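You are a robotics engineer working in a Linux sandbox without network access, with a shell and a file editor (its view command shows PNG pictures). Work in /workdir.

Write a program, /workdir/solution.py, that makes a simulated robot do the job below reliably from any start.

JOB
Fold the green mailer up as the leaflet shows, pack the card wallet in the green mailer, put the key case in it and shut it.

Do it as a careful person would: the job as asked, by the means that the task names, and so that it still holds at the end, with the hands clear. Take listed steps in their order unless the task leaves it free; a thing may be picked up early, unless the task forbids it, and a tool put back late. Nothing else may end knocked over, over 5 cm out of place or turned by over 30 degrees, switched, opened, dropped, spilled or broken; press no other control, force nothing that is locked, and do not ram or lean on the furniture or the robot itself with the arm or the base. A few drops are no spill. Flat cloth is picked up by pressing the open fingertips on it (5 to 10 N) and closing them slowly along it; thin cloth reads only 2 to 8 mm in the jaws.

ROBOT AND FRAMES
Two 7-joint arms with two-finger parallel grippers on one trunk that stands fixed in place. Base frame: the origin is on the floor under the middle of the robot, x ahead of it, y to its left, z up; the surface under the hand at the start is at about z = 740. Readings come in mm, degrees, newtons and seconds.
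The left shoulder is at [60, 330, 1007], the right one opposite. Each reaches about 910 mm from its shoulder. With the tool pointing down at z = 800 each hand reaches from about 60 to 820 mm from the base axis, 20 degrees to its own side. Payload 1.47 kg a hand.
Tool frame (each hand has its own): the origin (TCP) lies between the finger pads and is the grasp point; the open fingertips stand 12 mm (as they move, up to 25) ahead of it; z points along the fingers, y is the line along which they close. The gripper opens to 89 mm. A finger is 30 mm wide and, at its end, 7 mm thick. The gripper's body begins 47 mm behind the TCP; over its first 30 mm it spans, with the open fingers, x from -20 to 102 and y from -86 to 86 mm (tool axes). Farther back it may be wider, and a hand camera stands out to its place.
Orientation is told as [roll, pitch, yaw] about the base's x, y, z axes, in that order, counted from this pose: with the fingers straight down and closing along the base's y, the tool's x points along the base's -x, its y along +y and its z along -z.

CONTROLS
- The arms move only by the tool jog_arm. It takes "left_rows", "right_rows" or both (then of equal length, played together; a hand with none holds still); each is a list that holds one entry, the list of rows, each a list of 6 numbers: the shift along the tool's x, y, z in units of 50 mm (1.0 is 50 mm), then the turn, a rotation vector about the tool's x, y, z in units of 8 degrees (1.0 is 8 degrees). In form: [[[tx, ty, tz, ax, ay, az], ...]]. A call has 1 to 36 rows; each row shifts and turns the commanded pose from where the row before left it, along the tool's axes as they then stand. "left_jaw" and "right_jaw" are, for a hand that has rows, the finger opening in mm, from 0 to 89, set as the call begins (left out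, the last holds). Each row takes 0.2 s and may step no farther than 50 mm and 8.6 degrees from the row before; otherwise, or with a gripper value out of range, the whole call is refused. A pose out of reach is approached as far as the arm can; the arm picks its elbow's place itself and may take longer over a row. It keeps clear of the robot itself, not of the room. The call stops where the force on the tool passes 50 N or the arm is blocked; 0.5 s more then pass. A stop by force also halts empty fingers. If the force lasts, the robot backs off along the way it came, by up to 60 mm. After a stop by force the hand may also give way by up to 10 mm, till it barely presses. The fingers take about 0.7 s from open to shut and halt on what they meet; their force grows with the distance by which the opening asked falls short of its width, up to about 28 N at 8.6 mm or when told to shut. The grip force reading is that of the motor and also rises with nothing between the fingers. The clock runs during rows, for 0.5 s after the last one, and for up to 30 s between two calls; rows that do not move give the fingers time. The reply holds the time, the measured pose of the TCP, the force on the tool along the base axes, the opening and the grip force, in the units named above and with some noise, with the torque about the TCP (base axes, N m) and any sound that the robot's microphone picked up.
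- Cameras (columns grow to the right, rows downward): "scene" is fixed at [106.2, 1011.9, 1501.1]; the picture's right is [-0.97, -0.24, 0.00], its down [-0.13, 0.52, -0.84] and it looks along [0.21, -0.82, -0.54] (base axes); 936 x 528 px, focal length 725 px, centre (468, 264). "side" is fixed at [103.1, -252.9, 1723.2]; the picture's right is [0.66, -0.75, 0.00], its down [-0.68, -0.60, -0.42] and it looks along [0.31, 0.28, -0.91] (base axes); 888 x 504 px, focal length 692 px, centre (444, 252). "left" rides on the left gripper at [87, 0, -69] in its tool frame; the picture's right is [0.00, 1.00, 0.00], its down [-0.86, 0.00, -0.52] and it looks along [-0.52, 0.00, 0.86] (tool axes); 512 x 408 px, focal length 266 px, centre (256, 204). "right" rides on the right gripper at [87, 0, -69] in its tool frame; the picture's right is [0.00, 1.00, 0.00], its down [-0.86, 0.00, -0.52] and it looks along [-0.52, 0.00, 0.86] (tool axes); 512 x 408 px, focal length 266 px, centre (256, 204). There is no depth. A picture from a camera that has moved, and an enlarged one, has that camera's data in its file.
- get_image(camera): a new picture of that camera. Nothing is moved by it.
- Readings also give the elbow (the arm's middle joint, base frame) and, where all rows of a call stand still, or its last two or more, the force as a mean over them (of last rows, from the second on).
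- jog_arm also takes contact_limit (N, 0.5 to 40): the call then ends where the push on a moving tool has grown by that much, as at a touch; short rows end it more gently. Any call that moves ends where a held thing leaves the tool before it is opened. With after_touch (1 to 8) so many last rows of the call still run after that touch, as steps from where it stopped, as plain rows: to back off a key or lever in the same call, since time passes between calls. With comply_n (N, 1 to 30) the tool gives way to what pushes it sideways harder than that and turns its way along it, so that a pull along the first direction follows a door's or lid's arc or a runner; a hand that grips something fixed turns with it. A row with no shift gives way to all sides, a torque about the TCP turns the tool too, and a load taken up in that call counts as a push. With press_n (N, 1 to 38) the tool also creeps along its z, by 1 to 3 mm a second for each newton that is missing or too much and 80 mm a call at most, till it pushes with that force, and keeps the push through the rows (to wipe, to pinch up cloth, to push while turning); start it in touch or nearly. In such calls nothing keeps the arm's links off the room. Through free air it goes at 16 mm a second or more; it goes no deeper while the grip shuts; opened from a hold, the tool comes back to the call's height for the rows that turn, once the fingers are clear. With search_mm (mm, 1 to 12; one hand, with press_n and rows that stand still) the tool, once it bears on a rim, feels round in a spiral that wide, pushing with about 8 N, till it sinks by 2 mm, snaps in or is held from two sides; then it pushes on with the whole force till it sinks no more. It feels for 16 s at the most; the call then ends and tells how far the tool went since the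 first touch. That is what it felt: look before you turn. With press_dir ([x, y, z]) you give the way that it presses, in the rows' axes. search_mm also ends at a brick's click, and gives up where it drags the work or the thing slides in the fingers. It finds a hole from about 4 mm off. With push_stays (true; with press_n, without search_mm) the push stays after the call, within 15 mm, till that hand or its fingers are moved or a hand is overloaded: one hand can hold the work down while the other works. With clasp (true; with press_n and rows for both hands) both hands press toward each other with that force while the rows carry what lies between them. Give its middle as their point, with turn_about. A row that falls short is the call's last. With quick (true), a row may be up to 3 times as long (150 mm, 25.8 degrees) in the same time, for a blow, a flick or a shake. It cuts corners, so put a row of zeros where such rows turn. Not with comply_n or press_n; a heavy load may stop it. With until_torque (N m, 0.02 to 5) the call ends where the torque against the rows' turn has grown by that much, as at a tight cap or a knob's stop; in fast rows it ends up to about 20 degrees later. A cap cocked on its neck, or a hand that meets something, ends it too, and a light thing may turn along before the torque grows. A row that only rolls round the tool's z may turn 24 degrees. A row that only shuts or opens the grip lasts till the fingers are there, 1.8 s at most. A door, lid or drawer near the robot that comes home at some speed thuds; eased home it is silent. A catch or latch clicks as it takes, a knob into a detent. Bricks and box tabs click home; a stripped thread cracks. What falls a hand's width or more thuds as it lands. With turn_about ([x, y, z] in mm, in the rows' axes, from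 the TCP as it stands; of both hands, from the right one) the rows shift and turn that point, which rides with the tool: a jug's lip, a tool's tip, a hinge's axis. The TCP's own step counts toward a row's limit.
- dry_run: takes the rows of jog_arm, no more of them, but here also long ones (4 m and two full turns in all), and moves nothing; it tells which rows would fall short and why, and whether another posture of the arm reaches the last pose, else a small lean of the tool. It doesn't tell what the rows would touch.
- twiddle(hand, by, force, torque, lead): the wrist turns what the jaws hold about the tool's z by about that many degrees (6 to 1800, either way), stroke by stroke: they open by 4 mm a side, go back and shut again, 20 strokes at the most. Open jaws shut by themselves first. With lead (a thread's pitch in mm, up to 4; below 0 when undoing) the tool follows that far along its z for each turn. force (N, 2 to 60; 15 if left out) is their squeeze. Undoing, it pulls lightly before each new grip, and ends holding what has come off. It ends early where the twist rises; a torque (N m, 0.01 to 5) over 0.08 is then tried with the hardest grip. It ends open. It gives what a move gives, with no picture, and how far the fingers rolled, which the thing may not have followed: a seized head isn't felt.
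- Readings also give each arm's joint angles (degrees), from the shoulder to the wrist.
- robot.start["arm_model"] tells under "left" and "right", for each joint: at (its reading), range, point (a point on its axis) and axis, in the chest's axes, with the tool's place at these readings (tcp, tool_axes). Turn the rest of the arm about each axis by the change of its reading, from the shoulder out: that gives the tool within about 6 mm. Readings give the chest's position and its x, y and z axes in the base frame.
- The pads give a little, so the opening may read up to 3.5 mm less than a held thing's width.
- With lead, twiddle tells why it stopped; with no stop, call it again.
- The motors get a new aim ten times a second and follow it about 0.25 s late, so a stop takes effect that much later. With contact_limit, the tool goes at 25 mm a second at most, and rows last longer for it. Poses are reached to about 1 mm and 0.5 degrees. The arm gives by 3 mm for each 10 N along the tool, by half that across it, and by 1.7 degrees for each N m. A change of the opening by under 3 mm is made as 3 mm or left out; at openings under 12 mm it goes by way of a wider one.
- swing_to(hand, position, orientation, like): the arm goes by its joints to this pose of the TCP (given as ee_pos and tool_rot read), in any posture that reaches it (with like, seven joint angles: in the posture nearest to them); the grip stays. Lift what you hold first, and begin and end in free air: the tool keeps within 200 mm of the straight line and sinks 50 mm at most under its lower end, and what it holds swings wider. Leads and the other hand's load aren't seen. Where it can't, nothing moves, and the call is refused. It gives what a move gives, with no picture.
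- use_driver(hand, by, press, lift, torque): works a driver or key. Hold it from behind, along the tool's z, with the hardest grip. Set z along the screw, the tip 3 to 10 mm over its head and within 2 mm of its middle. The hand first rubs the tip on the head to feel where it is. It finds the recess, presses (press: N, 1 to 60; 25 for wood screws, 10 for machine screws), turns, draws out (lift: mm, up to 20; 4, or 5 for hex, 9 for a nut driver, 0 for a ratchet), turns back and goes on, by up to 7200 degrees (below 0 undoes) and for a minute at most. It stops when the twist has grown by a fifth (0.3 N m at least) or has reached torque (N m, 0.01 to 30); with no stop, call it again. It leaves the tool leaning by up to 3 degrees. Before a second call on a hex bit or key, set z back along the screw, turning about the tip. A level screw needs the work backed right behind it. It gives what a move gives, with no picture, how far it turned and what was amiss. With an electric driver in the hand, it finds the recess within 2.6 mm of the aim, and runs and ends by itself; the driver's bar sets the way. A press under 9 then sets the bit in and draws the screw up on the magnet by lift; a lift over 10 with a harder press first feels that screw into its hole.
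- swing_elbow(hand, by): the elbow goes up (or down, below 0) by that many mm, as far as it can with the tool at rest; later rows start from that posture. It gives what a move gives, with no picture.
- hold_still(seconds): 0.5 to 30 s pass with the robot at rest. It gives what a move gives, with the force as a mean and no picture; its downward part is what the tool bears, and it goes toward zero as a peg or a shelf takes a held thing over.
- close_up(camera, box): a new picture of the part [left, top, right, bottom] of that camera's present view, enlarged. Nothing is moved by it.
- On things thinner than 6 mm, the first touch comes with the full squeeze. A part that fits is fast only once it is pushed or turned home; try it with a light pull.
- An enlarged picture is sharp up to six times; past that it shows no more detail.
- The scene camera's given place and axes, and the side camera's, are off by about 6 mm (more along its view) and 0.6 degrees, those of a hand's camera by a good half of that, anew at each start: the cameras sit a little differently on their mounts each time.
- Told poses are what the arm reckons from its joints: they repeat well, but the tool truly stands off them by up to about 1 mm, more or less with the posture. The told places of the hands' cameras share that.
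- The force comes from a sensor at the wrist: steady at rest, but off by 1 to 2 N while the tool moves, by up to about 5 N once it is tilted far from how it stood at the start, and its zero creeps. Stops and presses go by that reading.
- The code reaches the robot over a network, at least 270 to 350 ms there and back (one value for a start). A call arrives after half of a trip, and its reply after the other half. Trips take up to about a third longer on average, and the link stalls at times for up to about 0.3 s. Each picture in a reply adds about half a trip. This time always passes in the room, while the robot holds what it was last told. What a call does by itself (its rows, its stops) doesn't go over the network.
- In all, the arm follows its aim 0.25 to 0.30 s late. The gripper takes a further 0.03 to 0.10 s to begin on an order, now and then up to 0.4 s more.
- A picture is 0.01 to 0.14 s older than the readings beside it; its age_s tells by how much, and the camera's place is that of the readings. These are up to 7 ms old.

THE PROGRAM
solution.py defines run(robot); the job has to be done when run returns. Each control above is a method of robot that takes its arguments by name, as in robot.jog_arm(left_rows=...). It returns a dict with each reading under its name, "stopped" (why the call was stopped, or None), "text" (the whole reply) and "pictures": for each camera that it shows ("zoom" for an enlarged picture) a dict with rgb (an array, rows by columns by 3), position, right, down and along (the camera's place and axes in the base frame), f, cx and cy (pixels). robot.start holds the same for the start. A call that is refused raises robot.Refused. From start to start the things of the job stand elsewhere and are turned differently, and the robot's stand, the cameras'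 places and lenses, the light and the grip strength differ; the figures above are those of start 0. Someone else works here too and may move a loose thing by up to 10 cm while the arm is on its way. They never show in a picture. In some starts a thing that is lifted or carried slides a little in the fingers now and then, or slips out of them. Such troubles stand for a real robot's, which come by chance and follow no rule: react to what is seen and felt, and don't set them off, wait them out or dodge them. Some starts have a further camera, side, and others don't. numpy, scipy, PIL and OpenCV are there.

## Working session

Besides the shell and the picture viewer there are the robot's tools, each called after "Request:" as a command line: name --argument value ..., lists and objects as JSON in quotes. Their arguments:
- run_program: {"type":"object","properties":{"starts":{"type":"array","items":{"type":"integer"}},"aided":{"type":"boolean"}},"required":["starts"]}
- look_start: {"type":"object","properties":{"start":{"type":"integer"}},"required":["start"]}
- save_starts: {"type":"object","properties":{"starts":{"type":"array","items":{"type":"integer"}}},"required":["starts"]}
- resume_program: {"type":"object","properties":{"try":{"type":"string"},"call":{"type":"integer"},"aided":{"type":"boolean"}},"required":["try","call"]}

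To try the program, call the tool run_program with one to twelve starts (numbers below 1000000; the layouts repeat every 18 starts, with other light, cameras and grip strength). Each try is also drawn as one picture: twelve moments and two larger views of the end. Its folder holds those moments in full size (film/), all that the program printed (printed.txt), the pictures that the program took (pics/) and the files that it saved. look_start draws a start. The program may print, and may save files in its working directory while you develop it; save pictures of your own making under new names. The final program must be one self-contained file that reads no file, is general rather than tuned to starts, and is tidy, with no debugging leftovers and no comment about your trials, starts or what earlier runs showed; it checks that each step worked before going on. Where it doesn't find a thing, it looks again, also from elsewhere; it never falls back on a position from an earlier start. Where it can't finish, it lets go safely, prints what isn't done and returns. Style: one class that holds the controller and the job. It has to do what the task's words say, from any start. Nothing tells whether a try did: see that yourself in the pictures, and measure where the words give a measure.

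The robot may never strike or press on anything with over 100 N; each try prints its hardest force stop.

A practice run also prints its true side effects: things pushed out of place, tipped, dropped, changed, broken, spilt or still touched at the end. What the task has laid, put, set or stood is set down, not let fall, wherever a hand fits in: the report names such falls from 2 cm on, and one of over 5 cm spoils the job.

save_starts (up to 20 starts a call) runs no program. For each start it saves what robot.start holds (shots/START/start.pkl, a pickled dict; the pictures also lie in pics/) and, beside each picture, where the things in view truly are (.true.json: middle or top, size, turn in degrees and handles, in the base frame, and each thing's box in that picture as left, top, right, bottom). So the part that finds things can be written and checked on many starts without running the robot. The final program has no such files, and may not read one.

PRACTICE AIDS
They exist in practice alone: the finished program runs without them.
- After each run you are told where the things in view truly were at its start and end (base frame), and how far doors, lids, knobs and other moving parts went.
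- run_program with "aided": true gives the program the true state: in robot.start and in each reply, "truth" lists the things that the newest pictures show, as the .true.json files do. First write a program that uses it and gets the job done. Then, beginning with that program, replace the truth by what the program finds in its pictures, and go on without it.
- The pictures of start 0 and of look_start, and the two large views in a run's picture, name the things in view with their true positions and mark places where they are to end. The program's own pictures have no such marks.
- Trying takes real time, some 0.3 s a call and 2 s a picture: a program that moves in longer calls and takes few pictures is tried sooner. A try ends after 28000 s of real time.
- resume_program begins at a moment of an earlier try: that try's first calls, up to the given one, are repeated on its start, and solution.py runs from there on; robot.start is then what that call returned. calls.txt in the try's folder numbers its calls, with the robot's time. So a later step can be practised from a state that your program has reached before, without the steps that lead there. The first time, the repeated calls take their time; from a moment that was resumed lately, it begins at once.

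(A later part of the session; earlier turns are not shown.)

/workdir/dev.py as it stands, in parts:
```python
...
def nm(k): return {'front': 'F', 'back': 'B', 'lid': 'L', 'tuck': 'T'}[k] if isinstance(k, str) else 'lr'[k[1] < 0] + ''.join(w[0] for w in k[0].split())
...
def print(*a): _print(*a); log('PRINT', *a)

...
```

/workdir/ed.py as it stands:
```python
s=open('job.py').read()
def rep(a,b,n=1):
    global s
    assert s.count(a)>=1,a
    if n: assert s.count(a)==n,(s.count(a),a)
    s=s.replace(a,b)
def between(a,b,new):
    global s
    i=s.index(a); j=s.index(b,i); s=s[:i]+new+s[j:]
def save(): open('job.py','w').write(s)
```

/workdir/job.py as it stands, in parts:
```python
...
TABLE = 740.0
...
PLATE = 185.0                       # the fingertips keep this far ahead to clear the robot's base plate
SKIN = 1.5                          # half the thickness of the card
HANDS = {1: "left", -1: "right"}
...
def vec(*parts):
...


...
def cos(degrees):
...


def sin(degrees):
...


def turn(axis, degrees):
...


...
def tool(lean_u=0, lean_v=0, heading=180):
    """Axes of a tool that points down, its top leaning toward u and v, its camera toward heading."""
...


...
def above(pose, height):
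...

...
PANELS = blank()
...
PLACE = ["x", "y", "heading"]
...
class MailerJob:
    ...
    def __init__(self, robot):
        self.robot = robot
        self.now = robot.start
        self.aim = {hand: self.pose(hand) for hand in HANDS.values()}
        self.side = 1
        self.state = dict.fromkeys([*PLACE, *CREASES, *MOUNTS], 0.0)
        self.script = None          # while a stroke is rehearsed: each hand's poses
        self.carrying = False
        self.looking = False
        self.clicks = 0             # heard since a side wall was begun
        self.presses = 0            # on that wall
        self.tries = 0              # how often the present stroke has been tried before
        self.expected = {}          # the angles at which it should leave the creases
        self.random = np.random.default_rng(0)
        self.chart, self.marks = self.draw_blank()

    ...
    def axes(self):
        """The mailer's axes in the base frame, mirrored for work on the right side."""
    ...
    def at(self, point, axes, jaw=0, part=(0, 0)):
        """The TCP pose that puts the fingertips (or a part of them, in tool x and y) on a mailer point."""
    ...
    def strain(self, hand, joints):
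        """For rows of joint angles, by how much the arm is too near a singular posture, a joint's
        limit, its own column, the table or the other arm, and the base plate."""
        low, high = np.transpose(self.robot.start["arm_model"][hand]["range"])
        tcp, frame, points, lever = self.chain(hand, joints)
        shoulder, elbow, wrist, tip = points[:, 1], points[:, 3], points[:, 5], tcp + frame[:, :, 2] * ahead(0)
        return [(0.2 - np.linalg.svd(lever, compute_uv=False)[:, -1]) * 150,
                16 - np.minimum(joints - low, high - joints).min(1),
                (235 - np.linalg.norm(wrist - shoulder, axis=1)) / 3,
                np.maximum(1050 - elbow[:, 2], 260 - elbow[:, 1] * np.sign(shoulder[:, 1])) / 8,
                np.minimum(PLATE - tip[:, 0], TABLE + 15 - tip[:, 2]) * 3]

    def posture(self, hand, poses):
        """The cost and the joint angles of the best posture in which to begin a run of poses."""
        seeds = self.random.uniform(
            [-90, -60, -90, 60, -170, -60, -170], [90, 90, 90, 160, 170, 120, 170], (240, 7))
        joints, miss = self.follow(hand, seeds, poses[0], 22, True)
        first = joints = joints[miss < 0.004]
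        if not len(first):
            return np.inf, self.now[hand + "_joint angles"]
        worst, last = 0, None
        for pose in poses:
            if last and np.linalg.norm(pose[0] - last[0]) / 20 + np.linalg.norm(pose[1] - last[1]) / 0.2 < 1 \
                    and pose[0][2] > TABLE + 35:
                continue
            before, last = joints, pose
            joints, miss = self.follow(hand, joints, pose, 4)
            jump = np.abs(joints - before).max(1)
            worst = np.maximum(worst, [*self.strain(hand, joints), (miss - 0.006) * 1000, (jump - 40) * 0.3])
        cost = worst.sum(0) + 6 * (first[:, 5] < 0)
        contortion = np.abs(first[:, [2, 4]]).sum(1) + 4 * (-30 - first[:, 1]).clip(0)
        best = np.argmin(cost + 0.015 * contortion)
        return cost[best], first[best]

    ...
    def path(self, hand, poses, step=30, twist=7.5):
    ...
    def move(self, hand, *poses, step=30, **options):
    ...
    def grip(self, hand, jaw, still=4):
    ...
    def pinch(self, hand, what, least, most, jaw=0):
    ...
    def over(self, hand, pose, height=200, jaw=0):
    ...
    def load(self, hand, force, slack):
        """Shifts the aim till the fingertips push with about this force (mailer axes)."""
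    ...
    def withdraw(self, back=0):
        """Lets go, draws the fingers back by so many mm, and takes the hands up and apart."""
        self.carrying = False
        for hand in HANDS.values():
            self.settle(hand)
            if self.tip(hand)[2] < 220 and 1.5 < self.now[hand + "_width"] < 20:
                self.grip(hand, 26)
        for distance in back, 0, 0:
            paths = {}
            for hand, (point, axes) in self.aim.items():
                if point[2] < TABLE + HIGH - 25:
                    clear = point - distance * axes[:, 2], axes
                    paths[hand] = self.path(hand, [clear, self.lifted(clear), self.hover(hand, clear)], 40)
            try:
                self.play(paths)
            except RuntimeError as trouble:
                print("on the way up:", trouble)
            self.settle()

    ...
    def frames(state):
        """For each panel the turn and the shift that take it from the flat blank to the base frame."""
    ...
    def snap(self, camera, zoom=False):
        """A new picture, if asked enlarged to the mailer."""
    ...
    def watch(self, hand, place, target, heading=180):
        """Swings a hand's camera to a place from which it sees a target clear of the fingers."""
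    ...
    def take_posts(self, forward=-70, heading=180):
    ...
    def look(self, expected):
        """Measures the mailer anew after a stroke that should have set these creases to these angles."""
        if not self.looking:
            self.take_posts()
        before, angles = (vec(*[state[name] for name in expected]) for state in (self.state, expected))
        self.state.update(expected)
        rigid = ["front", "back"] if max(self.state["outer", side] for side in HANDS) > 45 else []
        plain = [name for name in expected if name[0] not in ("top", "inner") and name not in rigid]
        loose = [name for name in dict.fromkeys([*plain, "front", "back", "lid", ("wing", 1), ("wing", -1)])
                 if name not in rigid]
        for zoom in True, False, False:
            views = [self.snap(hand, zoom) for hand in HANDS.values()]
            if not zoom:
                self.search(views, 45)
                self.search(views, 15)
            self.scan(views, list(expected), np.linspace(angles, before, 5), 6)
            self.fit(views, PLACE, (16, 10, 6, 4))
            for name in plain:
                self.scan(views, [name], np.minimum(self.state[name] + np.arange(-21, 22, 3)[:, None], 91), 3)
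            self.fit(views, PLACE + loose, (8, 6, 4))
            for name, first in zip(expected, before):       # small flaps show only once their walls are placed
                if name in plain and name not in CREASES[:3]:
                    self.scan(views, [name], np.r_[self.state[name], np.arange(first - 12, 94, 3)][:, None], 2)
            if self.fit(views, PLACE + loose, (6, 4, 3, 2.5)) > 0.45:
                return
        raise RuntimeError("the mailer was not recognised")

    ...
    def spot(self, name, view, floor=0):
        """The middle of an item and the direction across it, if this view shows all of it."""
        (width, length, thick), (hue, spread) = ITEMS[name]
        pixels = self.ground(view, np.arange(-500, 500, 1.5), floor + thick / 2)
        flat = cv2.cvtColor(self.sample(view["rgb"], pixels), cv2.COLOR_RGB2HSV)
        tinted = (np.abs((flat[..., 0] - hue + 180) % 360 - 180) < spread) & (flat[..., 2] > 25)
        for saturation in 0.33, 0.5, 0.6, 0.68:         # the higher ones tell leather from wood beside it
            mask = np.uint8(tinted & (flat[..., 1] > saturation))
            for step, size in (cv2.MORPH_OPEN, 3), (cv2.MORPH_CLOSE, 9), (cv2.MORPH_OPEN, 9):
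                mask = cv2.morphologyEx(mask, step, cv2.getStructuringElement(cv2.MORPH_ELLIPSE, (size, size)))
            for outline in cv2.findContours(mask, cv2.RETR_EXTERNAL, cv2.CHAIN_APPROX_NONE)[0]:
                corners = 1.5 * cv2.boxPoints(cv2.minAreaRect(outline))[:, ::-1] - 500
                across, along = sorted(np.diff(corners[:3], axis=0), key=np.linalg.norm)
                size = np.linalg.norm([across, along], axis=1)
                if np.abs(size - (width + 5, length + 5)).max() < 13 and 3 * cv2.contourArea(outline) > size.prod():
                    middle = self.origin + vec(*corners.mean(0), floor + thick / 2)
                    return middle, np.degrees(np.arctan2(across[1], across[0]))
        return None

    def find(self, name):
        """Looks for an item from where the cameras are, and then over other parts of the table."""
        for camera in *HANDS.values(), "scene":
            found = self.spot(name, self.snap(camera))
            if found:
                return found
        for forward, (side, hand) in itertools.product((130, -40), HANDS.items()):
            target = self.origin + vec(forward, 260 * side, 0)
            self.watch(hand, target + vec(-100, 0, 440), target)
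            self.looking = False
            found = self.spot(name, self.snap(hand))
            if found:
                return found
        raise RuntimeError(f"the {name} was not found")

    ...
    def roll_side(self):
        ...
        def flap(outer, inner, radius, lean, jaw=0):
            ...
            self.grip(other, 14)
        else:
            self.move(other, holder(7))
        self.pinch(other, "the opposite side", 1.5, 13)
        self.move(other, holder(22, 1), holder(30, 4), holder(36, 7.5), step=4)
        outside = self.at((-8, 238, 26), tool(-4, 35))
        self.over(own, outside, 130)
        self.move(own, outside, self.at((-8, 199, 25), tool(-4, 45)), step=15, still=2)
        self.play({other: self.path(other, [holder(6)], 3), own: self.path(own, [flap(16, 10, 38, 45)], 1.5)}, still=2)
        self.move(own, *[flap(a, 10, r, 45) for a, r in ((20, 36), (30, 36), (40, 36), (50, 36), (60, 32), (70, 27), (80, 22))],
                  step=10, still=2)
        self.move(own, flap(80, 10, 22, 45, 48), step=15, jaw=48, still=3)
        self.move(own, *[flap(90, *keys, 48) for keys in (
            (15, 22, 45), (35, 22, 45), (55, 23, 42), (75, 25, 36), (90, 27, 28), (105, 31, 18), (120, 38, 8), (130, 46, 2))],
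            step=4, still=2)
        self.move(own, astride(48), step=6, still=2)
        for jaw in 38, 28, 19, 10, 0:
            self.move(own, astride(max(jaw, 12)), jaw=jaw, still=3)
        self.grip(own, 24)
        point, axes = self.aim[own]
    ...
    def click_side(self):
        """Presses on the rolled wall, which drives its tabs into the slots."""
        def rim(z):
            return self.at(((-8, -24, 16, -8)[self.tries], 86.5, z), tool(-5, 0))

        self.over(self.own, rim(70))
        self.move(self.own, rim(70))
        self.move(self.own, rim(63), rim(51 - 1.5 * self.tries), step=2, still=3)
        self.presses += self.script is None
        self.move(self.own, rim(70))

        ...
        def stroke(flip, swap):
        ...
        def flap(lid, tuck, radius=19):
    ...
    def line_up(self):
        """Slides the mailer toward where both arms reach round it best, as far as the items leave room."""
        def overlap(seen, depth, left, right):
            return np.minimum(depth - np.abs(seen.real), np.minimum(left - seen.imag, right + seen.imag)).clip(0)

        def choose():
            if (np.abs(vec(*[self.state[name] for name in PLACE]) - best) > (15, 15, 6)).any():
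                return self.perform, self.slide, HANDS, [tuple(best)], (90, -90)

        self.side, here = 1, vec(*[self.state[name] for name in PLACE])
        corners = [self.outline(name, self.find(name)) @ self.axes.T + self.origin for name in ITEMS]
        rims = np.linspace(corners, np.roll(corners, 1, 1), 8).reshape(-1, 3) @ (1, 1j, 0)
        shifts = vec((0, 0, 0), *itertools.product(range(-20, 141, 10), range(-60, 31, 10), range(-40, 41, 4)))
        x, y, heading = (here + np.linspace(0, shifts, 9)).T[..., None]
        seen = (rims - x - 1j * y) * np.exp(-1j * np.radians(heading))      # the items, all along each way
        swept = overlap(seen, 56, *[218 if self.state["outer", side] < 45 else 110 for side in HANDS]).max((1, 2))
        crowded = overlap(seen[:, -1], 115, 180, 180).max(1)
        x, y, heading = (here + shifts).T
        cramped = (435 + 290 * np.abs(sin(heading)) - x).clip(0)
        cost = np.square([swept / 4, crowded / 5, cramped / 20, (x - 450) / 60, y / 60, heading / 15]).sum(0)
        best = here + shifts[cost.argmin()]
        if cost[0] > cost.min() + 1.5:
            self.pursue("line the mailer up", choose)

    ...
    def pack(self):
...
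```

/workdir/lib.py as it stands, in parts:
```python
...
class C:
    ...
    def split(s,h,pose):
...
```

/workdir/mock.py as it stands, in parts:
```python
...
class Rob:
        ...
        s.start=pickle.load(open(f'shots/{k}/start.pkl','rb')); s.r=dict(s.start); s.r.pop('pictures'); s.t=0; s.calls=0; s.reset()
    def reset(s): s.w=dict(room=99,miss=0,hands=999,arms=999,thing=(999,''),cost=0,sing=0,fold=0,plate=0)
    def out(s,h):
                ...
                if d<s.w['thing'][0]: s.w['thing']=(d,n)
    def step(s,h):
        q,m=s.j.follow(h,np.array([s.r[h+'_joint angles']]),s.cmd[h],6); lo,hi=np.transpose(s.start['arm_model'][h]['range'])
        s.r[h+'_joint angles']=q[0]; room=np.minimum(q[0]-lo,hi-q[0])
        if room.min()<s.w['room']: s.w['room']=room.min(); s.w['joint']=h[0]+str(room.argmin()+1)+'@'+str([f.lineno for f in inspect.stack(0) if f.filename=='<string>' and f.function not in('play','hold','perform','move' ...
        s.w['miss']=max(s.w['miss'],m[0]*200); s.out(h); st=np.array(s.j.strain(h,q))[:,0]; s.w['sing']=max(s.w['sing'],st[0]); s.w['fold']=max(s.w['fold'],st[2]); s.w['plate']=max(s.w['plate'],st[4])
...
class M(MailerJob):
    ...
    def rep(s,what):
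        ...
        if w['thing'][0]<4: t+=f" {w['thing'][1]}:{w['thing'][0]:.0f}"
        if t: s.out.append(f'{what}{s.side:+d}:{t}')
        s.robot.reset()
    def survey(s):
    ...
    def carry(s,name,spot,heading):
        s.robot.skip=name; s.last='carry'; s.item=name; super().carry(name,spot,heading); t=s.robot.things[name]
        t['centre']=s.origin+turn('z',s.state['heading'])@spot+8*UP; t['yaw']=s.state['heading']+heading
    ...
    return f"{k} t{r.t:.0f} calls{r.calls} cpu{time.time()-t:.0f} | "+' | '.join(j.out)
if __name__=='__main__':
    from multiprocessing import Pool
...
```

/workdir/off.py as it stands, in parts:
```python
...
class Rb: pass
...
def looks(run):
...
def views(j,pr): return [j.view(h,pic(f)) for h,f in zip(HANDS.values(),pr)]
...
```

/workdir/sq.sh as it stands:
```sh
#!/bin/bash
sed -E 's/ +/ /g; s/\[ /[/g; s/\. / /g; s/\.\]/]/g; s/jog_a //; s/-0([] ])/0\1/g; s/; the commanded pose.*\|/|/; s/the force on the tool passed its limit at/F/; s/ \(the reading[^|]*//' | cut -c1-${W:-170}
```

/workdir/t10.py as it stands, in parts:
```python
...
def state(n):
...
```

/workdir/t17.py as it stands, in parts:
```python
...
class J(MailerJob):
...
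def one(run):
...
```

```bash
cd /workdir && cat > t18.py <<'E'
exec(open('t17.py').read().split("def one(")[0])
r=Rb(); r.start=pickle.load(open('/workdir/shots/0/start.pkl','rb')); j=J(r)
def test(run,call,E,st={}):
    e,p,pr=[x for x in looks(run) if x[0]['call']==call][0]
    j.state={**p['state'],**st}; j.looking=True; j.V=dict(zip(HANDS.values(),views(j,pr)))
    try: j.look(E)
    except RuntimeError as x: print(x)
    print(run,call,{nm(k):(round(float(j.state[k])),round(e['truth'].get(k,999))) for k in E},round(j.share,2))
k=('front ear',1)
for c in 200,217,234: test('057_start25',c,{k:10},{k:-12})
for k in ('front ear',1),('front ear',-1),('back ear',1),('back ear',-1): test('057_start25',183,{k:90})
for k in ('front ear',-1),('back ear',1),('back ear',-1): test('057_start25',251,{k:90},{('front ear',1):92})
for k in ('wing',1),('wing',-1): test('057_start25',450,{k:88,'lid':0})
test('057_start25',488,{'tuck':62,'lid':-6})
test('057_start25',509,{'tuck':89,'lid':91})
test('057_start25',302,{"front": 89.5, "back": 89.5, **{(k, 1): 90 for k in ("outer", "top", "inner")}})
E
python3 t18.py
```

```text
057_start25 200 {'lfe': (92, 92)} 0.82
057_start25 217 {'lfe': (92, 92)} 0.8
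057_start25 234 {'lfe': (93, 93)} 0.81
needs wide
057_start25 183 {'lfe': (53, -13)} 0.07
needs wide
057_start25 183 {'rfe': (-29, -13)} 0.09
needs wide
057_start25 183 {'lbe': (-12, -13)} 0.09
needs wide
057_start25 183 {'rbe': (11, -14)} 0.07
057_start25 251 {'rfe': (-15, -13)} 0.82
057_start25 251 {'lbe': (-14, -13)} 0.82
057_start25 251 {'rbe': (-15, -13)} 0.82
057_start25 450 {'lw': (-10, -10), 'L': (7, 4)} 0.55
057_start25 450 {'rw': (4, -1), 'L': (7, 4)} 0.54
057_start25 488 {'T': (-1, 1), 'L': (1, 0)} 0.55
057_start25 509 {'T': (61, 62), 'L': (-7, -7)} 0.75
057_start25 302 {'F': (79, 79), 'B': (75, 75), 'lo': (0, 0), 'lt': (0, 0), 'li': (0, 0)} 0.79
```

```bash
cd /workdir && sed -n 1,40p chk.py; cat t12.py; python3 t12.py
```

```text
exec(open('/workdir/lib.py').read()); exec(open('/workdir/model.py').read())
import cv2
from scipy.spatial import cKDTree
def boxpts(lo,hi,st=4):
    g=np.stack(np.meshgrid(*[np.linspace(a,b,max(2,int((b-a)/st)+1)) for a,b in zip(lo,hi)]),-1).reshape(-1,3)
    return g[((g==np.array(lo))|(g==np.array(hi))).any(1)]
def link(a,b,r,x):
    return np.array([(xx,a[0]+(b[0]-a[0])*t+r*cs(k),a[1]+(b[1]-a[1])*t+r*sn(k)) for t in np.linspace(0,1,8) for k in range(0,360,45) for xx in np.linspace(-x,x,5)])
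_G={}
def gripper(w):
    w=round(w)
    if w in _G: return _G[w]
    a=ahead(w); h=w/2; P={}; t=5.3 if w<3 else 7; bul=np.interp(w,[0,48,89],[51,71,85]); bz=np.interp(w,[0,48,89],[-42,-56,-69])
    m=lambda p:np.vstack([p,p*[1,-1,1]])
    P['tip']=m(boxpts((-15,h,a-15),(15,h+t,a),2.5)); P['fing']=m(boxpts((-15,h,a-40),(15,h+13,a-15),3))
    P['link']=m(np.vstack([link((h+11,a-44),(h+27,a-62),7,13),link((h+27,a-62),(bul-6,bz),6,8),link((bul-6,bz),(40,-88),6,8)]))
    P['body']=np.vstack([boxpts((-23,-50,-70),(27,50,-46),5),[(np.interp(z,[-148,-70],[37,29])*np.sign(cs(k))*abs(cs(k))**.6,np.interp(z,[-148,-70],[45,50])*np.sign(sn(k))*abs(sn(k))**.6,z) for k in range(0,360,8) for z in range(-148,-70,6)],[(38*cs(k),38*sn(k),z) for k in range(0,360,12) for z in range(-260,-148,8)]])
    P['block']=boxpts((-55,-16,-121),(-30,16,-79),5)
    P['cam']=np.vstack([boxpts((72,-14,-102),(108,14,-64),7),[(x,0,-122+(x-35)*.65) for x in range(35,80,4)]])
    _G[w]=P; return P
def clear(pose,w,ang,skip=()):
    p,Q=pose; out=[]; Fr=frames(ang)
    for part,G in gripper(w).items():
        X=G@Q.T+p; out.append((X[:,2].min(),part,'table'))
        for n,(A,t) in Fr.items():
            Y=(X-t)@A; poly=np.array(PANELS[n][3]); b=np.roll(poly,-1,0); e=b-poly
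            k=np.abs(Y[:,2])<40
            if not k.any(): continue
            Y=Y[k]; d=Y[:,None,:2]-poly; s=np.clip((d*e).sum(-1)/np.maximum((e*e).sum(-1),1e-9),0,1); de=np.linalg.norm(d-s[...,None]*e,axis=-1).min(1)
            ins=(((poly[:,1]>Y[:,None,1])!=(b[:,1]>Y[:,None,1]))&(Y[:,None,0]<poly[:,0]+e[:,0]*(Y[:,None,1]-poly[:,1])/np.where(e[:,1]==0,1e-9,e[:,1]))).sum(1)%2==1
            dist=np.hypot(np.where(ins,0,de),np.maximum(np.abs(Y[:,2])-1.5,0)).min()
            if dist<1 and ins.any(): z=Y[ins,2]; dist=-max(0,min(z.max(),-z.min())+1.5)
            out.append((dist,part,n))
    return sorted(o for o in out if o[1:] not in skip and o[2] not in skip)
def show(pose,w,ang,skip=(),lim=8,other=None):
    t=' '.join(f'{a}-{b}:{d:.0f}' for d,a,b in clear(pose,w,ang,skip) if d<lim)
    if other:
        X=np.vstack(list(gripper(w).values()))@pose[1].T+pose[0]; Y=np.vstack(list(gripper(other[1]).values()))@other[0][1].T+other[0][0]
        t+=f' | hands {cKDTree(X).query(Y)[0].min():.0f}'
    return t
exec(open('t7.py').read().split("def trace")[0])
L=json.load(open('layouts.json'))
S=0.42; W,H=int(900*S),int(620*S); M=np.full((H*5,W*4,3),255,np.uint8)
for k in range(18):
    im=np.full((H,W,3),255,np.uint8); P=lambda p:np.int32(np.c_[(480-p[:,1])*S,(760-p[:,0])*S])
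    l=L[str(k)]; m=l['green mailer']; R=turn('z',m['yaw']+90)[:2,:2]; c=np.array(m['centre'][:2])
    for n,(_,_,_,o) in PANELS.items(): cv2.fillPoly(im,[P(np.array(o)@R.T+c)],(170,220,170))
    for n,t in l.items():
        if 'mailer' in n or 'size' not in t: continue
        q=np.array([(1,1),(1,-1),(-1,-1),(-1,1)])*np.array(t['size'][:2])/2@turn('z',t['yaw'])[:2,:2].T+t['centre'][:2]
        cv2.fillPoly(im,[P(q)],(0,120,255) if 'wallet' in n else (40,40,180) if 'key' in n else (120,120,120))
    j=mk(0,dict(x=c[0]-10*R[0,0],y=c[1]-10*R[1,0],heading=m['yaw']+90)); j.find=lambda n:(np.array(l[n]['centre'],float),l[n]['yaw'])
    out=[]; here=vec(*[j.state[n] for n in PLACE]); j.pursue=lambda w,ch:out.append(ch()[3][0]); j.line_up()
    print(k,here,out and vec(*out[0]))
    for p in np.linspace(here,out[0],4)[1:] if out else []:
        cv2.polylines(im,[P(np.array([(55,149),(48,213),(-48,213),(-55,149),(-55,-149),(-48,-213),(48,-213),(55,-149)])@turn('z',p[2])[:2,:2].T+p[:2])],True,(200,0,0),1)
    cv2.putText(im,str(k),(5,20),0,0.7,(0,0,0),2); im[-1]=0; im[:,-1]=0
    M[k//4*H:k//4*H+H,k%4*W:k%4*W+W]=im
cv2.imwrite('/tmp/a.png',M)
0 [324.3 -61.   30. ] [454.3 -31.   -2. ]
1 [353.1 -43.5 -27. ] [413.1 -13.5   1. ]
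2 [358.6  15.4 -33. ] [448.6  -4.6  -1. ]
3 [363.7 -61.7  22. ] [443.7 -31.7  -2. ]
4 [352.4  91.2 -31. ] [442.4  31.2   1. ]
5 [425.7 103.4  21. ] [435.7  93.4   1. ]
6 [308.   -7.7   4. ] [428.   22.3   0. ]
7 [441.7  -5.7  22. ] [451.7   4.3  -2. ]
8 [328.2  -0.9 -12. ] [448.2   9.1   0. ]
9 [369.1 -18.4   8. ] [479.1 -58.4   4. ]
10 [352.7  -7.6  21. ] [452.7   2.4   1. ]
11 [349.   14.5   3. ] [449.    4.5  -1. ]
12 [305.5  -9.7 -19. ] [445.5  -9.7  -3. ]
13 [437.  29.   0.] []
14 [408.3 -22.8 -13. ] [438.3  -2.8   3. ]
15 [309.5 -60.1  18. ] [449.5 -50.1   2. ]
16 [423.3  22.6 -15. ] [453.3  12.6   1. ]
17 [470.  -2.  37.] [540.   8.  17.]
```

```bash
cd /workdir && python3 - <<'E'
s=open('mock.py').read()
s=s.replace("    def step(s,h):","""        if getattr(s.j,'last','')=='carry' and s.skip and s.j.state['back']>45:
            j=s.j; g=np.argwhere(j.chart[::16,::16]>0); num=j.chart[::16,::16][tuple(g.T)]-1; ax,sh=j.frames({**j.state,'lid':-36})
            P=np.einsum('nij,nj->ni',ax[num],np.c_[g*4-300,np.zeros(len(g))])+sh[num]; d=cKDTree(X[j.own]).query(P,distance_upper_bound=40)[0]
            if d.min()<s.w['card'][0]: s.w['card']=(d.min(),list(PANELS)[num[d.argmin()]],((s.cmd[j.own][0]-j.origin)@j.axes).round())
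    def step(s,h):""")
s=s.replace("thing=(999,''),","thing=(999,''),card=(999,),")
s=s.replace("        if t: s.out.append","        if w['card'][0]<9: t+=f\" card{w['card'][0]:.0f}{w['card'][1:]}\"\n        if what=='carry': t+=' at'+str(s.picked)\n        if t: s.out.append")
s=s.replace("s.robot.skip=name; s.last='carry';","s.picked=((vec(*s.robot.things[name]['centre'])-s.origin)@turn('z',s.state['heading']))[:2]; s.robot.skip=name; s.last='carry';")
open('mock.py','w').write(s)
E
cat > e1.py <<'E'
exec(open('ed.py').read())
rep('''                (235 - np.linalg.norm(wrist - shoulder, axis=1)) / 3,''','''                np.maximum((235 - fold) / 3, (220 - fold) * 1.3),''')
rep('''        return [(0.2 - np.linalg.svd''','''        fold = np.linalg.norm(wrist - shoulder, axis=1)
        return [(0.2 - np.linalg.svd''')
rep('''[-90, -60, -90, 60, -170, -60, -170], [90, 90, 90, 160, 170, 120, 170], (240, 7))''','''[-90, -60, -90, 60, -170, -90, -170], [90, 90, 90, 160, 170, 120, 170], (300, 7))''')
save()
E
python3 e1.py; export OMP_NUM_THREADS=1 OPENBLAS_NUM_THREADS=1; time python3 mock.py | sed -E 's/ +/ /g; s/\[ /[/g; s/\. / /g; s/\.\]/]/g; s/array//g'
```

```text
0 t1057 calls385 cpu28 | slide+1: ->[453 -26 -2] | stroke-1: card wallet:3
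1 t1060 calls385 cpu24 | slide+1: ->[442 -88 -3] | stroke-1: card wallet:3
2 t1048 calls383 cpu25 | crease_front+1: hands4 | slide+1: ->[447 0 -1] | stroke+1: cost19 | stroke-1: fold6 card wallet:3
3 t1057 calls385 cpu22 | slide+1: ->[453 -38 -2] | stroke-1: card wallet:3
4 t1055 calls384 cpu26 | crease_front+1: hands3 arms113 | slide+1: ->[441 26 1] | fold_ear+1: fold5 | stroke-1: card wallet:3
5 t1053 calls384 cpu22 | slide+1: ->[435 87 1] | stroke-1: card wallet:3
6 t1049 calls383 cpu23 | slide+1: ->[428 23 0] | stroke-1: card wallet:3
7 t1128 calls423 cpu23 | slide+1: ->[451 -2 -2] | stroke-1: card wallet:3
8 t1051 calls384 cpu23 | slide+1: ->[448 -3 0] | stroke-1: card wallet:3
9 t1082 calls394 cpu23 | slide+1: ->[419 -57 0] | slide+1: ->[449 -27 0] | stroke-1: card wallet:3
10 t1052 calls384 cpu23 | slide+1: ->[442 6 1] | stroke-1: card wallet:3
11 t1049 calls383 cpu23 | slide+1: ->[449 5 -1] | stroke+1: fold6 | stroke-1: card wallet:3
12 t1053 calls384 cpu25 | crease_front+1: arms117 | slide+1: ->[455 -13 1] | stroke-1: card wallet:3
13 t1025 calls374 cpu27 | stroke-1: card wallet:3
14 t1052 calls384 cpu23 | crease_back-1: hands3 | slide+1: ->[438 -5 3] | stroke-1: card wallet:3
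15 t1047 calls383 cpu25 | slide+1: ->[449 -57 -2] | stroke-1: card wallet:3
16 t1046 calls383 cpu26 | crease_back-1: hands4 | slide+1: ->[453 10 -3] | stroke-1: card wallet:3
done: the mailer is folded, packed and shut
done: the mailer is folded, packed and shut
done: the mailer is folded, packed and shut
done: the mailer is folded, packed and shut
done: the mailer is folded, packed and shut
done: the mailer is folded, packed and shut
done: the mailer is folded, packed and shut
done: the mailer is folded, packed and shut
done: the mailer is folded, packed and shut
17 t1134 calls423 cpu30 | slide+1: ->[458 34 5] | fold_ear+1: fold5 | stroke-1: card wallet:3
real	3m45.465s
user	6m38.044s
sys	0m2.846s
```

```bash
cd /workdir && sed -i "s/getattr(s.j,'last','')=='carry'/getattr(s.j,'last','')=='stroke'/; s/if what=='carry': t+=/if what=='stroke': t+=/" mock.py && cat > t19.py <<'E'
"""line-up and packing only"""
exec(open('mock.py').read().split("def one(")[0])
class Q(M):
    def perform(s,stroke,*a):
        if stroke.__name__=='slide': s.state.update(zip(PLACE,a[1][0])); s.out.append('->'+str(vec(*a[1][0]))); s.last='x'; s.expected={}; return
        super().perform(stroke,*a)
def one(a):
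    k,du,dv=a
    r=Rob(k); j=Q(r,k); j.survey(); o=j.origin+j.axes@vec(du,dv,0); j.state.update(x=o[0],y=o[1],front=88,back=85,lid=-30); j.line_up()
    for side in (-1, 1) if j.state["heading"] > 0 else (1, -1):
        j.state.update({(n,side):90 for n in('outer','top','inner','front ear','back ear')}); j.line_up()
    j.pack()
    return f"{k} | "+' | '.join(j.out)
if __name__=='__main__':
    from multiprocessing import Pool
    for o in Pool(2).imap(one,[(int(a),-8,0) for a in sys.argv[1:] or range(18)]): print(re.sub(r' +',' ',o).replace('array','').replace('. ',' ').replace('.]',']').replace('[ ','[').replace('card wallet:3',''),flush=True)
E
export OMP_NUM_THREADS=1 OPENBLAS_NUM_THREADS=1; time python3 t19.py
```

```text
0 | ->[446 -30 -2] | stroke+1: card2('lid', ([0., -0., 29])) at[-45 266] | stroke-1:  at[133 -281]
1 | ->[415 -14 1] | stroke+1: card0('tuck', ([171., 116., 91])) at[171 116] | stroke-1:  at[1 -338]
2 | ->[450 4 -1] | stroke+1: cost18 card2('lid', ([0., 0., 29])) at[-165 290] | stroke-1:  at[-139 -265]
3 | ->[446 -31 -2] | stroke+1: card2('lid', ([0., -0., 29])) at[31 247] | stroke-1:  card2(('wing', -1), ([169., 192., 41])) at[169 -192]
4 | ->[444 30 1] | stroke+1: card2('lid', ([-0., -0., 29])) at[-116 315] | stroke-1:  at[100 -233]
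5 | ->[438 94 1] | stroke+1: card2('lid', ([-0., -0., 29])) at[85 257] | stroke-1:  at[43 -245]
6 | ->[420 22 0] | stroke+1: card2('lid', ([0., -0., 29])) at[118 228] | stroke-1:  at[56 -237]
7 | ->[454 -5 -2] | stroke+1: card2('lid', ([0., -0., 29])) at[96 249] | stroke-1:  at[177 -231]
8 | ->[450 9 0] | stroke+1: card2('lid', ([0., 0., 29])) at[139 228] | stroke-1:  at[-111 -279]
9 | ->[471 -58 4] | stroke+1: card2('lid', ([-0., -0., 29])) at[-22 302] | stroke-1:  at[-68 -256]
10 | ->[455 3 1] | stroke+1: card2('lid', ([0., 0., 29])) at[-75 321] | stroke-1:  at[-32 -248]
11 | ->[451 5 -1] | stroke+1: fold6 card2('lid', ([0., -0., 29])) at[-148 275] | stroke-1:  at[-46 -263]
12 | ->[447 -10 -3] | stroke+1: card2('lid', ([0., -0., 29])) at[2 247] | stroke-1:  at[-118 -255]
13 | stroke+1: card2('lid', ([0., 0., 29])) at[215 256] | stroke-1:  at[143 -227]
14 | ->[440 -3 3] | stroke+1: card2('lid', ([-0., -0., 29])) at[144 172] | stroke-1:  at[194 -273]
15 | ->[451 -59 -2] | stroke+1: card2('lid', ([-0., 0., 29])) at[-15 277] | stroke-1:  at[-110 -271]
16 | ->[445 12 1] | stroke+1: card2('lid', ([-0., -0., 29])) at[142 289] | stroke-1:  at[2 -244]
17 | ->[472 29 9] | stroke+1: card2('lid', ([0., 0., 29])) at[155 219] | stroke-1:  at[29 -283]
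real	0m35.446s
user	0m55.877s
sys	0m1.435s
```

```bash
cd /workdir && cat > e1.py <<'E'
exec(open('ed.py').read())
rep('''        x, y, heading = (here + shifts).T
        cramped''','''        hidden = overlap(seen[:, -1] - 90, 130, 135, 135).max(1)            # under the lid
        x, y, heading = (here + shifts).T
        cramped''')
rep('''np.square([swept / 4, crowded / 5, cramped / 20, (x - 450) / 60, y / 60, heading / 15]).sum(0)''',
'''np.square([swept / 4, crowded / 5, hidden / 15, cramped / 20, (x - 450) / 60, y / 60, heading / 15]).sum(0)''')
rep('''        if not self.looking:
            self.take_posts()
        self.perform(stroke, [side], sorted((90, -90), key=lambda flip: cos(yaw + flip)), (90, -90))''',
'''        def clears_lid(flip):
            u, v, _ = (middle + 90 * vec(cos(yaw + flip), sin(yaw + flip), 0) - self.origin) @ self.axes
            return self.tries or not (25 < u < 190 and abs(v) < 165)

        if not self.looking:
            self.take_posts()
        flips = sorted((90, -90), key=lambda flip: cos(yaw + flip))
        self.perform(stroke, [side], [*filter(clears_lid, flips)] or flips, (90, -90))''')
save()
E
python3 e1.py; export OMP_NUM_THREADS=1 OPENBLAS_NUM_THREADS=1; time python3 t19.py | sed -E "s/card2\('lid', \(\[-?0., -?0., 29\]\)\)//"
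```

```text
0 | ->[446 -30 -2] | stroke+1:  at[-45 266] | stroke-1:  at[133 -281]
1 | ->[455 -94 -3] | stroke+1: card2(('wing', 1), ([119., 206., 28])) at[119 206] | stroke-1:  at[-19 -259]
2 | ->[450 4 -1] | stroke+1: cost18  at[-165 290] | stroke-1:  at[-139 -265]
3 | ->[446 -31 -2] | stroke+1:  at[31 247] | stroke-1:  at[169 -192]
4 | ->[444 30 1] | stroke+1:  at[-116 315] | stroke-1:  at[100 -233]
5 | ->[438 94 1] | stroke+1:  at[85 257] | stroke-1:  at[43 -245]
6 | ->[420 22 0] | stroke+1:  at[118 228] | stroke-1:  at[56 -237]
7 | ->[454 -5 -2] | stroke+1:  at[96 249] | stroke-1:  at[177 -231]
8 | ->[450 9 0] | stroke+1:  at[139 228] | stroke-1:  at[-111 -279]
9 | ->[471 -58 4] | stroke+1:  at[-22 302] | stroke-1:  at[-68 -256]
10 | ->[455 3 1] | stroke+1:  at[-75 321] | stroke-1:  at[-32 -248]
11 | ->[451 5 -1] | stroke+1: fold6  at[-148 275] | stroke-1:  at[-46 -263]
12 | ->[447 -10 -3] | stroke+1:  at[2 247] | stroke-1:  at[-118 -255]
13 | stroke+1:  at[215 256] | stroke-1:  at[143 -227]
14 | ->[440 -13 3] | stroke+1:  at[145 182] | stroke-1:  at[194 -263]
15 | ->[451 -59 -2] | stroke+1:  at[-15 277] | stroke-1:  at[-110 -271]
16 | ->[445 12 1] | stroke+1:  at[142 289] | stroke-1:  at[2 -244]
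17 | ->[472 29 9] | stroke+1:  at[155 219] | stroke-1:  at[29 -283]
real	0m28.934s
user	0m51.419s
sys	0m1.144s
```

```bash
cd /workdir && cat > e1.py <<'E'
exec(open('ed.py').read())
rep('''                if np.abs(size - (width + 5, length + 5)).max() < 13 and 3 * cv2.contourArea(outline) > size.prod():
                    middle = self.origin + vec(*corners.mean(0), floor + thick / 2)
                    return middle, np.degrees(np.arctan2(across[1], across[0]))
''','''                middle = self.origin + vec(*corners.mean(0), floor + thick / 2)
                if (np.abs(size - (width + 5, length + 5)).max() < 13 and 3 * cv2.contourArea(outline) > size.prod()
                        and PLATE - 15 < middle[0] < REACH):
                    self.seen[name] = middle
                    return middle, np.degrees(np.arctan2(across[1], across[0]))
''')
between("    def find(self, name):","        raise RuntimeError(f\"the {name} was not found\")",'''    def find(self, name):
        """Looks for an item from where the hands are, from over where it was last seen, and then all round."""
        def views():
            for hand in HANDS.values():
                yield self.snap(hand)
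            for target in [self.seen[name]] * 1 if name in self.seen else [], *around:
                pass

''')
between("        def views():","        raise RuntimeError(f\"the {name} was not found\")",'''        for hand in HANDS.values():
            if found := self.spot(name, self.snap(hand)):
                return found
        targets = [self.origin + vec(forward, 260 * side, 0) for forward in (130, -40) for side in HANDS]
        for target in [self.seen[name], *targets] if name in self.seen else targets:
            side = 1 if target[1] > self.state["y"] else -1
            self.watch(HANDS[side], vec(max(target[0] - 100, 280), target[1] + 70 * side, TABLE + 440), target)
            self.looking = False
            if found := self.spot(name, self.snap(HANDS[side])):
                return found
        if found := self.spot(name, self.snap("scene")):
            return found
''')
rep('''SKIN = 1.5 ''','''REACH = 790.0                       # how far ahead an item can be picked up
SKIN = 1.5 ''')
rep('''        self.random = np''','''        self.seen = {}              # where each item was last seen
        self.random = np''')
rep('''self.path(own, [flap(16, 10, 38, 45)], 1.5)}, still=2)
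''','''self.path(own, [flap(16, 10, 38, 45)], 1.5)}, still=2)
        self.grip(other, 14)                            # lets the walls spring back upright
        self.pinch(other, "the opposite side", 1.5, 13)
''')
save()
E
python3 e1.py; sed -n '/def find/,/was not found/p' job.py; cat rolls.py; python3 rolls.py 057_start24; grep -n "roll_side" runs/057_start24/log.txt
```

```text
    def find(self, name):
        """Looks for an item from where the hands are, from over where it was last seen, and then all round."""
        for hand in HANDS.values():
            if found := self.spot(name, self.snap(hand)):
                return found
        targets = [self.origin + vec(forward, 260 * side, 0) for forward in (130, -40) for side in HANDS]
        for target in [self.seen[name], *targets] if name in self.seen else targets:
            side = 1 if target[1] > self.state["y"] else -1
            self.watch(HANDS[side], vec(max(target[0] - 100, 280), target[1] + 70 * side, TABLE + 440), target)
            self.looking = False
            if found := self.spot(name, self.snap(HANDS[side])):
                return found
        if found := self.spot(name, self.snap("scene")):
            return found
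        raise RuntimeError(f"the {name} was not found")
import sys,re,glob
for d in sorted(glob.glob('runs/'+sys.argv[1]+'*')):
    A={}; on=False; out=''
    for l in open(d+'/log.txt'):
        if l.startswith('##'):
            if out: print(out)
            on='roll_side' in l or 'click_side' in l; k=0
            if on: side='l' if '[1]' in l else 'r'
            out=(f"{d[-2:]} {l.split()[1][:4]} {side} F{A.get('F')}B{A.get('B')}:" if on else '')
        if '|' in l and l[0].isdigit():
            for n,v in re.findall(r' ([A-Za-z]{1,3})(-?\d+)(?= |$)',l.split('|')[-1].rstrip()): A[n]=int(v)
            if on and 'jog_a' in l:
                k+=1; F=re.findall(r'F\[([^\]]*)\]',l); Fz=[round(float(f.split()[2])) for f in F]
                c='*'*l.count('click')
                first=A.get(('r' if side=='l' else 'l')+'o',0)<45; m=k+(0 if first else 3 if k>2 else 0)
                if 'roll' in out[:9]:
                    if m in(6,8,11): out+=f" {m}:F{A.get('F')}B{A.get('B')}"+(f"f{Fz[0]}" if m==11 else '')
                    if m in(14,15,20): out+=f" {m}:{A.get(side+'t',0)}/{A.get(side+'i',0)}f{Fz[0]}"
                    out+=c
                elif k==3: out+=f" {A.get(side+'t',0)}/{A.get(side+'i',0)}f{Fz[0]}{c}"
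                else: out+=c
24 roll r F80B76: 6:F88B83 8:F76B78 11:F87B92f12 14:69/25f12 15:69/27f11 20:84/26f10
24 roll r F87B83: 6:F88B83 8:F88B83 11:F88B83f10 14:95/34f1 15:95/44f2 20:71/110f5
24 clic r F88B83: 71/110f24
24 clic r F88B84: 71/110f29
24 clic r F88B84: 71/110f27
24 clic r F88B84: 71/110f33
24 roll l F88B84: 6:F88B84 8:F88B84 11:F88B84f0 14:91/41f3 15:91/51f2 20:70/110f2
24 clic l F88B84: 90/90f21**
267:##  roll_side ([-1],)
304:##  roll_side ([-1],)
396:##  roll_side ([1],)
```

```bash
cd /workdir && sed -n 262,396p runs/057_start24/log.txt | grep -vE "get_i|close|swing" | W=190 ./sq.sh
```

```text
221 hold_ t666 | box[-2 -3]0
== look @223: [427 21.3 0.7] err[0 -1.7 -0.3] F79 B74 L-34 lfe92 lbe89 rfe91 rbe88 share0.80
## roll_side ([-1],)
226 t680 l[1.2 -87.1 176.4]F[0 0 0]w44 |
227 t682 l[1.3 -87.4 21 ]F[0 0 0]w44 |
228 t684 l[1.2 -87.5 20 ]F[0 0 0]w3 |
229 t686 l[2.5 -86.6 7.4]F[-3 -2 10]w3 | B89 F92
230 t688 l[1.9 -87.3 7.5]F[1 0 1]w3 |
231 t690 l[1.7 -87.3 7.2]F[0 0 0]w14 | B83 F88
232 t692 l[1.7 -87.3 7.5]F[0 0 0]w3 |
 MOVED mailer [-3 -3 22]
233 t694 l[1.9 -87.6 36.7]F[0 0 0]w3 | lo5 B78 F76
234 t697 r[-8.6 237.6 110.3]F[0 -1 0]w0 |
 MOVED key case [-47 -70 0] to [429 -285 748] 103.0
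235 t700 r[-8.4 198.5 25.4]F[0 0 0]w0 | ro3
 MOVED mailer [5 -1 -21]
236 t704 l[2.9 -84.4 12.5]F[-2 1 12]w3 r[-8.7 190.6 31.4]F[0 0 0]w0 | ri7 rt8 lo1 ro20 B92 F87 box[3 3]-1
237 t708 r[-8.5 105.8 84.1]F[0 1 1]w0 | ri4 rt6 ro82 box[4 3]-1
238 t710 r[-7.3 122.4 67.7]F[0 0 0]w48 | box[4 2]-1
239 t716 r[-5.3 72.9 35.4]F[1 7 12]w53 | ri25 rt69 ro90 box[4 1]-1
240 t719 r[-4.5 71.9 18.4]F[3 8 11]w54 | ri27 box[4 -2]-1
241 t720 r[-5.2 76.1 17.9]F[4 4 6]w46 | ri33 rt72 box[4 -2]-1
242 t722 r[-5.6 77.9 18.2]F[3 0 6]w43 | rt73 box[4 -2]-1
243 t724 r[-6 79.8 18.9]F[3 -3 7]w40 | rt77 box[4 -2]-1
244 t726 r[-6.5 82.5 19.4]F[1 -4 9]w38 | ri28 rt81 box[4 -1]-1
245 t733 r[-6.3 83 19.3]F[1 -2 10]w38 | ri26 rt84 box[4 -1]-1
246 t740 r[-6.4 85 20.4]F[0 4 4]w34 | ri22 rt86 box[4 -1]-1
247 t742 r[-17.6 86.5 83.1]F[0 0 1]w31 STOP stopped in row 3 (right hand): the held thing left the tool| ri16 rt52 ro66 box[3 0]-1
248 t743 r[-18.2 87.3 83.1]F[0 0 0]w31 | box[4 0]-1
249 t745 l[3.3 -86.3 11.1]F[0 0 0]w24 | B83 box[4 0]-1
250 t747 l[3.8 -160.5 275.1]F[1 0 0]w24 r[-19.4 159.7 276 ]F[0 0 0]w31 | rt50 ro51 box[4 -1]-1
253 hold_ t757 | box[4 -1]-1
== look @255: [430.7 19.9 0.2] err[-0.3 -2.1 0.2] F84/88 B82 L-31/-34 lfe92/90 lbe89 rfe91 rbe88 ro52 rt45/50 ri45/16 share0.58
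## roll_side ([-1],)
258 t768 l[0.7 -86.4 176.7]F[0 0 0]w44 |
259 t770 l[0.6 -87.3 20.3]F[1 0 0]w44 |
260 t772 l[0.7 -87.3 19.7]F[1 0 0]w3 |
261 t775 l[2.9 -85.5 11.5]F[-7 -5 22]w3 | B92 F93
262 t776 l[2.8 -85.5 11 ]F[-1 -1 9]w3 |
263 t778 l[2.8 -85.5 10.9]F[0 0 1]w14 | B83 F88
264 t781 l[2.8 -85.5 11.1]F[0 0 0]w3 |
 MOVED mailer [-2 1 35]
265 t783 l[1 -87.6 35.6]F[0 0 0]w3 |
266 t786 r[-7 236.9 109.7]F[0 0 0]w30 |
267 t789 r[-7.4 197.4 25.3]F[0 0 0]w30 |
 MOVED mailer [1 -1 -35]
268 t792 l[1.9 -85.9 11.1]F[-2 -1 10]w3 r[-6.9 190 31.9]F[0 0 0]w30 |
269 t796 r[-7.2 106 84 ]F[0 0 0]w30 | rt53 ro53
270 t798 r[-6 122.7 67.5]F[0 0 0]w48 | rt51 ro58
271 t805 r[-6.7 70.7 30.7]F[0 -1 1]w48 | ri34 rt95 ro90
272 t808 r[-6.9 68.1 13.7]F[0 0 2]w48 | ri44
273 t810 r[-6.5 73.4 13.7]F[0 0 0]w37 | ri52
274 t812 r[-7.1 77.2 14.3]F[0 -1 0]w28 | ri60
275 t813 r[-6.8 82 14.7]F[1 -2 1]w22 | ri79 rt86
276 t816 r[-7.1 85.7 15.5]F[0 -1 4]w14 | ri103 rt71
277 t818 r[-7.3 87.4 15.4]F[-1 1 5]w9 | ri110
278 t820 r[-7.5 87.4 15.2]F[0 0 0]w24 |
279 t821 r[-17.3 86.2 83.4]F[0 0 0]w24 |
280 t824 l[2.6 -86.8 8.3]F[0 0 0]w24 |
281 t827 l[1.4 -160.1 272.4]F[0 0 0]w24 r[-16.7 161.2 275.7]F[0 0 0]w24 |
284 hold_ t836 |
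== look @286: [431.8 19.2 0.3] err[-0.2 -0.8 0.3] F87/92 B86 L-33 lfe92 lbe89 rfe91 rbe88 ro88/90 rt68/69 ri68/109 share0.75
## click_side ([-1],)
288 t842 r[-7.9 86.8 176.3]F[0 0 0]w0 |
289 t843 r[-7.1 87.2 70.1]F[0 0 0]w0 |
290 t847 r[-6.8 86.5 63.4]F[-8 6 24]w0 | B84
291 t848 r[-7.5 87.7 70.3]F[0 0 0]w0 |
292 t850 r[-8.8 159.6 275.6]F[0 0 0]w0 |
295 hold_ t856 |
== look @297: [433.1 19.4 0.6] err[0.1 -0.6 0.6] F87/92 B86 L-36/-34 lfe92 lbe89 rfe91 rbe88 ro88/90 rt90/70 ri90/109 share0.70
## click_side ([-1],)
299 t861 r[-24.8 85.8 175.1]F[0 0 0]w0 |
300 t863 r[-23.8 85.9 69.7]F[0 -1 0]w0 |
301 t867 r[-23.5 85.2 63.6]F[-9 8 29]w0 |
302 t868 r[-24.9 85.3 69.7]F[0 0 0]w0 |
303 t870 r[-25.3 160.5 276.8]F[0 0 0]w0 |
306 hold_ t875 |
== look @308: [433.3 19.5 0.6] err[0.3 -0.5 0.6] F87/92 B86 L-35/-34 lfe92 lbe89 rfe91 rbe88 ro88/90 rt90/70 ri90/109 share0.69
## click_side ([-1],)
310 t881 r[15.7 86.6 176.5]F[0 0 0]w0 |
311 t882 r[15.7 86.6 70.7]F[0 0 0]w0 |
312 t886 r[18 84.6 63.5]F[-6 5 27]w0 |
313 t887 r[15.2 87.1 70.8]F[0 0 0]w0 |
314 t890 r[13.9 158.9 275.7]F[0 0 0]w0 |
317 hold_ t895 |
== look @319: [435.2 21.2 0.7] err[0.2 -0.8 0.7] F87/92 B86/84 L-36/-34 lfe92 lbe89 rfe91 rbe88 ro88/90 rt90/70 ri90/108 share0.69
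## click_side ([-1],)
321 t900 r[-8.1 86.1 175.7]F[0 0 0]w0 |
322 t902 r[-7.8 86.9 70 ]F[0 0 0]w0 |
323 t906 r[-7.1 85.5 63.3]F[-9 9 33]w0 |
324 t907 r[-8.7 86.3 70 ]F[0 -1 0]w0 |
325 t909 r[-10.2 160.4 276.2]F[0 -1 0]w0 |
328 hold_ t914 |
== look @330: [435.4 21.3 0.6] err[0.4 -0.7 0.6] F87/92 B86/84 L-36/-34 lfe92 lbe89 rfe91 rbe88 ro88/90 rt90/70 ri90/108 share0.70
PRINT the right wall stands, but not both of its tabs were heard to click
 spot card wallet left [537.8 248.3 748 ] (array([-0.2, -1.7, 0 ]), np.float32(0.2))
 spot key case left [430.7 -293 748 ] (array([1.7, -8 , 0 ]), np.float32(1.0))
## roll_side ([1],)
```

```bash
cd /workdir && cat > e1.py <<'E'
exec(open('ed.py').read())
rep('''        self.over(self.own, rim(70))
        self.move(self.own, rim(70))
        self.move(self.own, rim(63)''','''        if self.tries:                                  # an end wall may have caught under the roll
            inside = self.at((0, 58, 32), tool(0, 0, 90), 84)
            self.over(self.own, inside, jaw=50)
            self.move(self.own, inside, step=20)
            for jaw in 76, 86, 50:
                self.grip(self.own, jaw, 3)
            self.move(self.own, above(inside, 70))
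        self.over(self.own, rim(70), 130)
        self.move(self.own, rim(70))
        self.move(self.own, rim(63)''')
save()
E
python3 e1.py; python3 mk.py --resume 057_start24 286 --main "j.side=-1; j.clicks=j.presses=0; j.tries=1; j.perform(j.click_side,[-1]); j.withdraw(); j.look({})"
```

```text
(no output)
```

Request:
resume_program --try "057_start24" --call 286 --aided true

```text
start 24: the program ran to its end; ended at 874 s after 15 calls; force stops 0; side effects: none; picture: runs/058_start24/film.png
truly, at the start (base frame, mm): green mailer middle [318.0, -7.0, 741.0], turned -86.0 degrees; card wallet middle [538.0, 250.0, 748.0], turned -118.0 degrees; green mailer inside top [322.0, -7.0, 743.0], turned -86.0 degrees; key case middle [476.0, -215.0, 748.0], turned 104.0 degrees; green mailer right lid wing middle [489.0, -97.0, 741.0], turned to 0.0 degrees (shut 90.0, open 0.0); green mailer right back ear middle [406.0, -113.0, 741.0], turned to 0.0 degrees (shut 90.0, open 0.0); green mailer left back ear middle [392.0, 109.0, 741.0], turned to 0.0 degrees (shut 90.0, open 0.0); green mailer right inner wall middle [330.0, -191.0, 741.0], turned to 0.0 degrees (shut 90.0, open 0.0); green mailer left lid wing middle [476.0, 104.0, 741.0], turned to 0.0 degrees (shut 90.0, open 0.0); green mailer right wall top middle [328.0, -159.0, 741.0], turned to 0.0 degrees (shut 90.0, open 0.0); green mailer left inner wall middle [306.0, 177.0, 741.0], turned to 0.0 degrees (shut 90.0, open 0.0); green mailer left wall top middle [308.0, 145.0, 741.0], turned to 0.0 degrees (shut 90.0, open 0.0); green mailer left outer wall middle [310.0, 113.0, 741.0], turned to -0.0 degrees (shut 90.0, open 0.0); green mailer right outer wall middle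 [325.0, -127.0, 741.0], turned to -0.0 degrees (shut 90.0, open 0.0); mailer leaflet middle [740.0, -72.0, 873.0], turned -102.0 degrees; thread reel middle [510.0, 365.0, 764.0], turned -90.0 degrees
truly, at the end (base frame, mm): green mailer middle [432.0, 20.0, 741.0], turned -90.0 degrees; card wallet middle [538.0, 250.0, 748.0], turned -118.0 degrees; green mailer inside top [436.0, 20.0, 743.0], turned -90.0 degrees; key case middle [429.0, -285.0, 748.0], turned 103.0 degrees
truly, parts that move: green mailer right lid wing turns from 90 (shut) to 0 (open) degrees: 0 at the start, -1.5 to 0 on the way, -1.4 at the end; green mailer right back ear turns from 90 (shut) to 0 (open) degrees: 0 at the start, -29.1 to 148.9 on the way, 89.5 at the end; green mailer left back ear turns from 90 (shut) to 0 (open) degrees: 0 at the start, -29.1 to 149.9 on the way, 89.3 at the end; green mailer right inner wall turns from 90 (shut) to 0 (open) degrees: 0 at the start, 0 to 110.4 on the way, 109.2 at the end; green mailer left lid wing turns from 90 (shut) to 0 (open) degrees: 0 at the start, -0.8 to 13.4 on the way, -0.8 at the end; green mailer right wall top turns from 90 (shut) to 0 (open) degrees: 0 at the start, -0.3 to 97.7 on the way, 69.4 at the end; green mailer left inner wall turns from 90 (shut) to 0 (open) degrees: 0 at the start, 0 to 1 on the way, 0.9 at the end; green mailer left wall top turns from 90 (shut) to 0 (open) degrees: 0 at the start, 0 to 1.1 on the way, 1.1 at the end
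```

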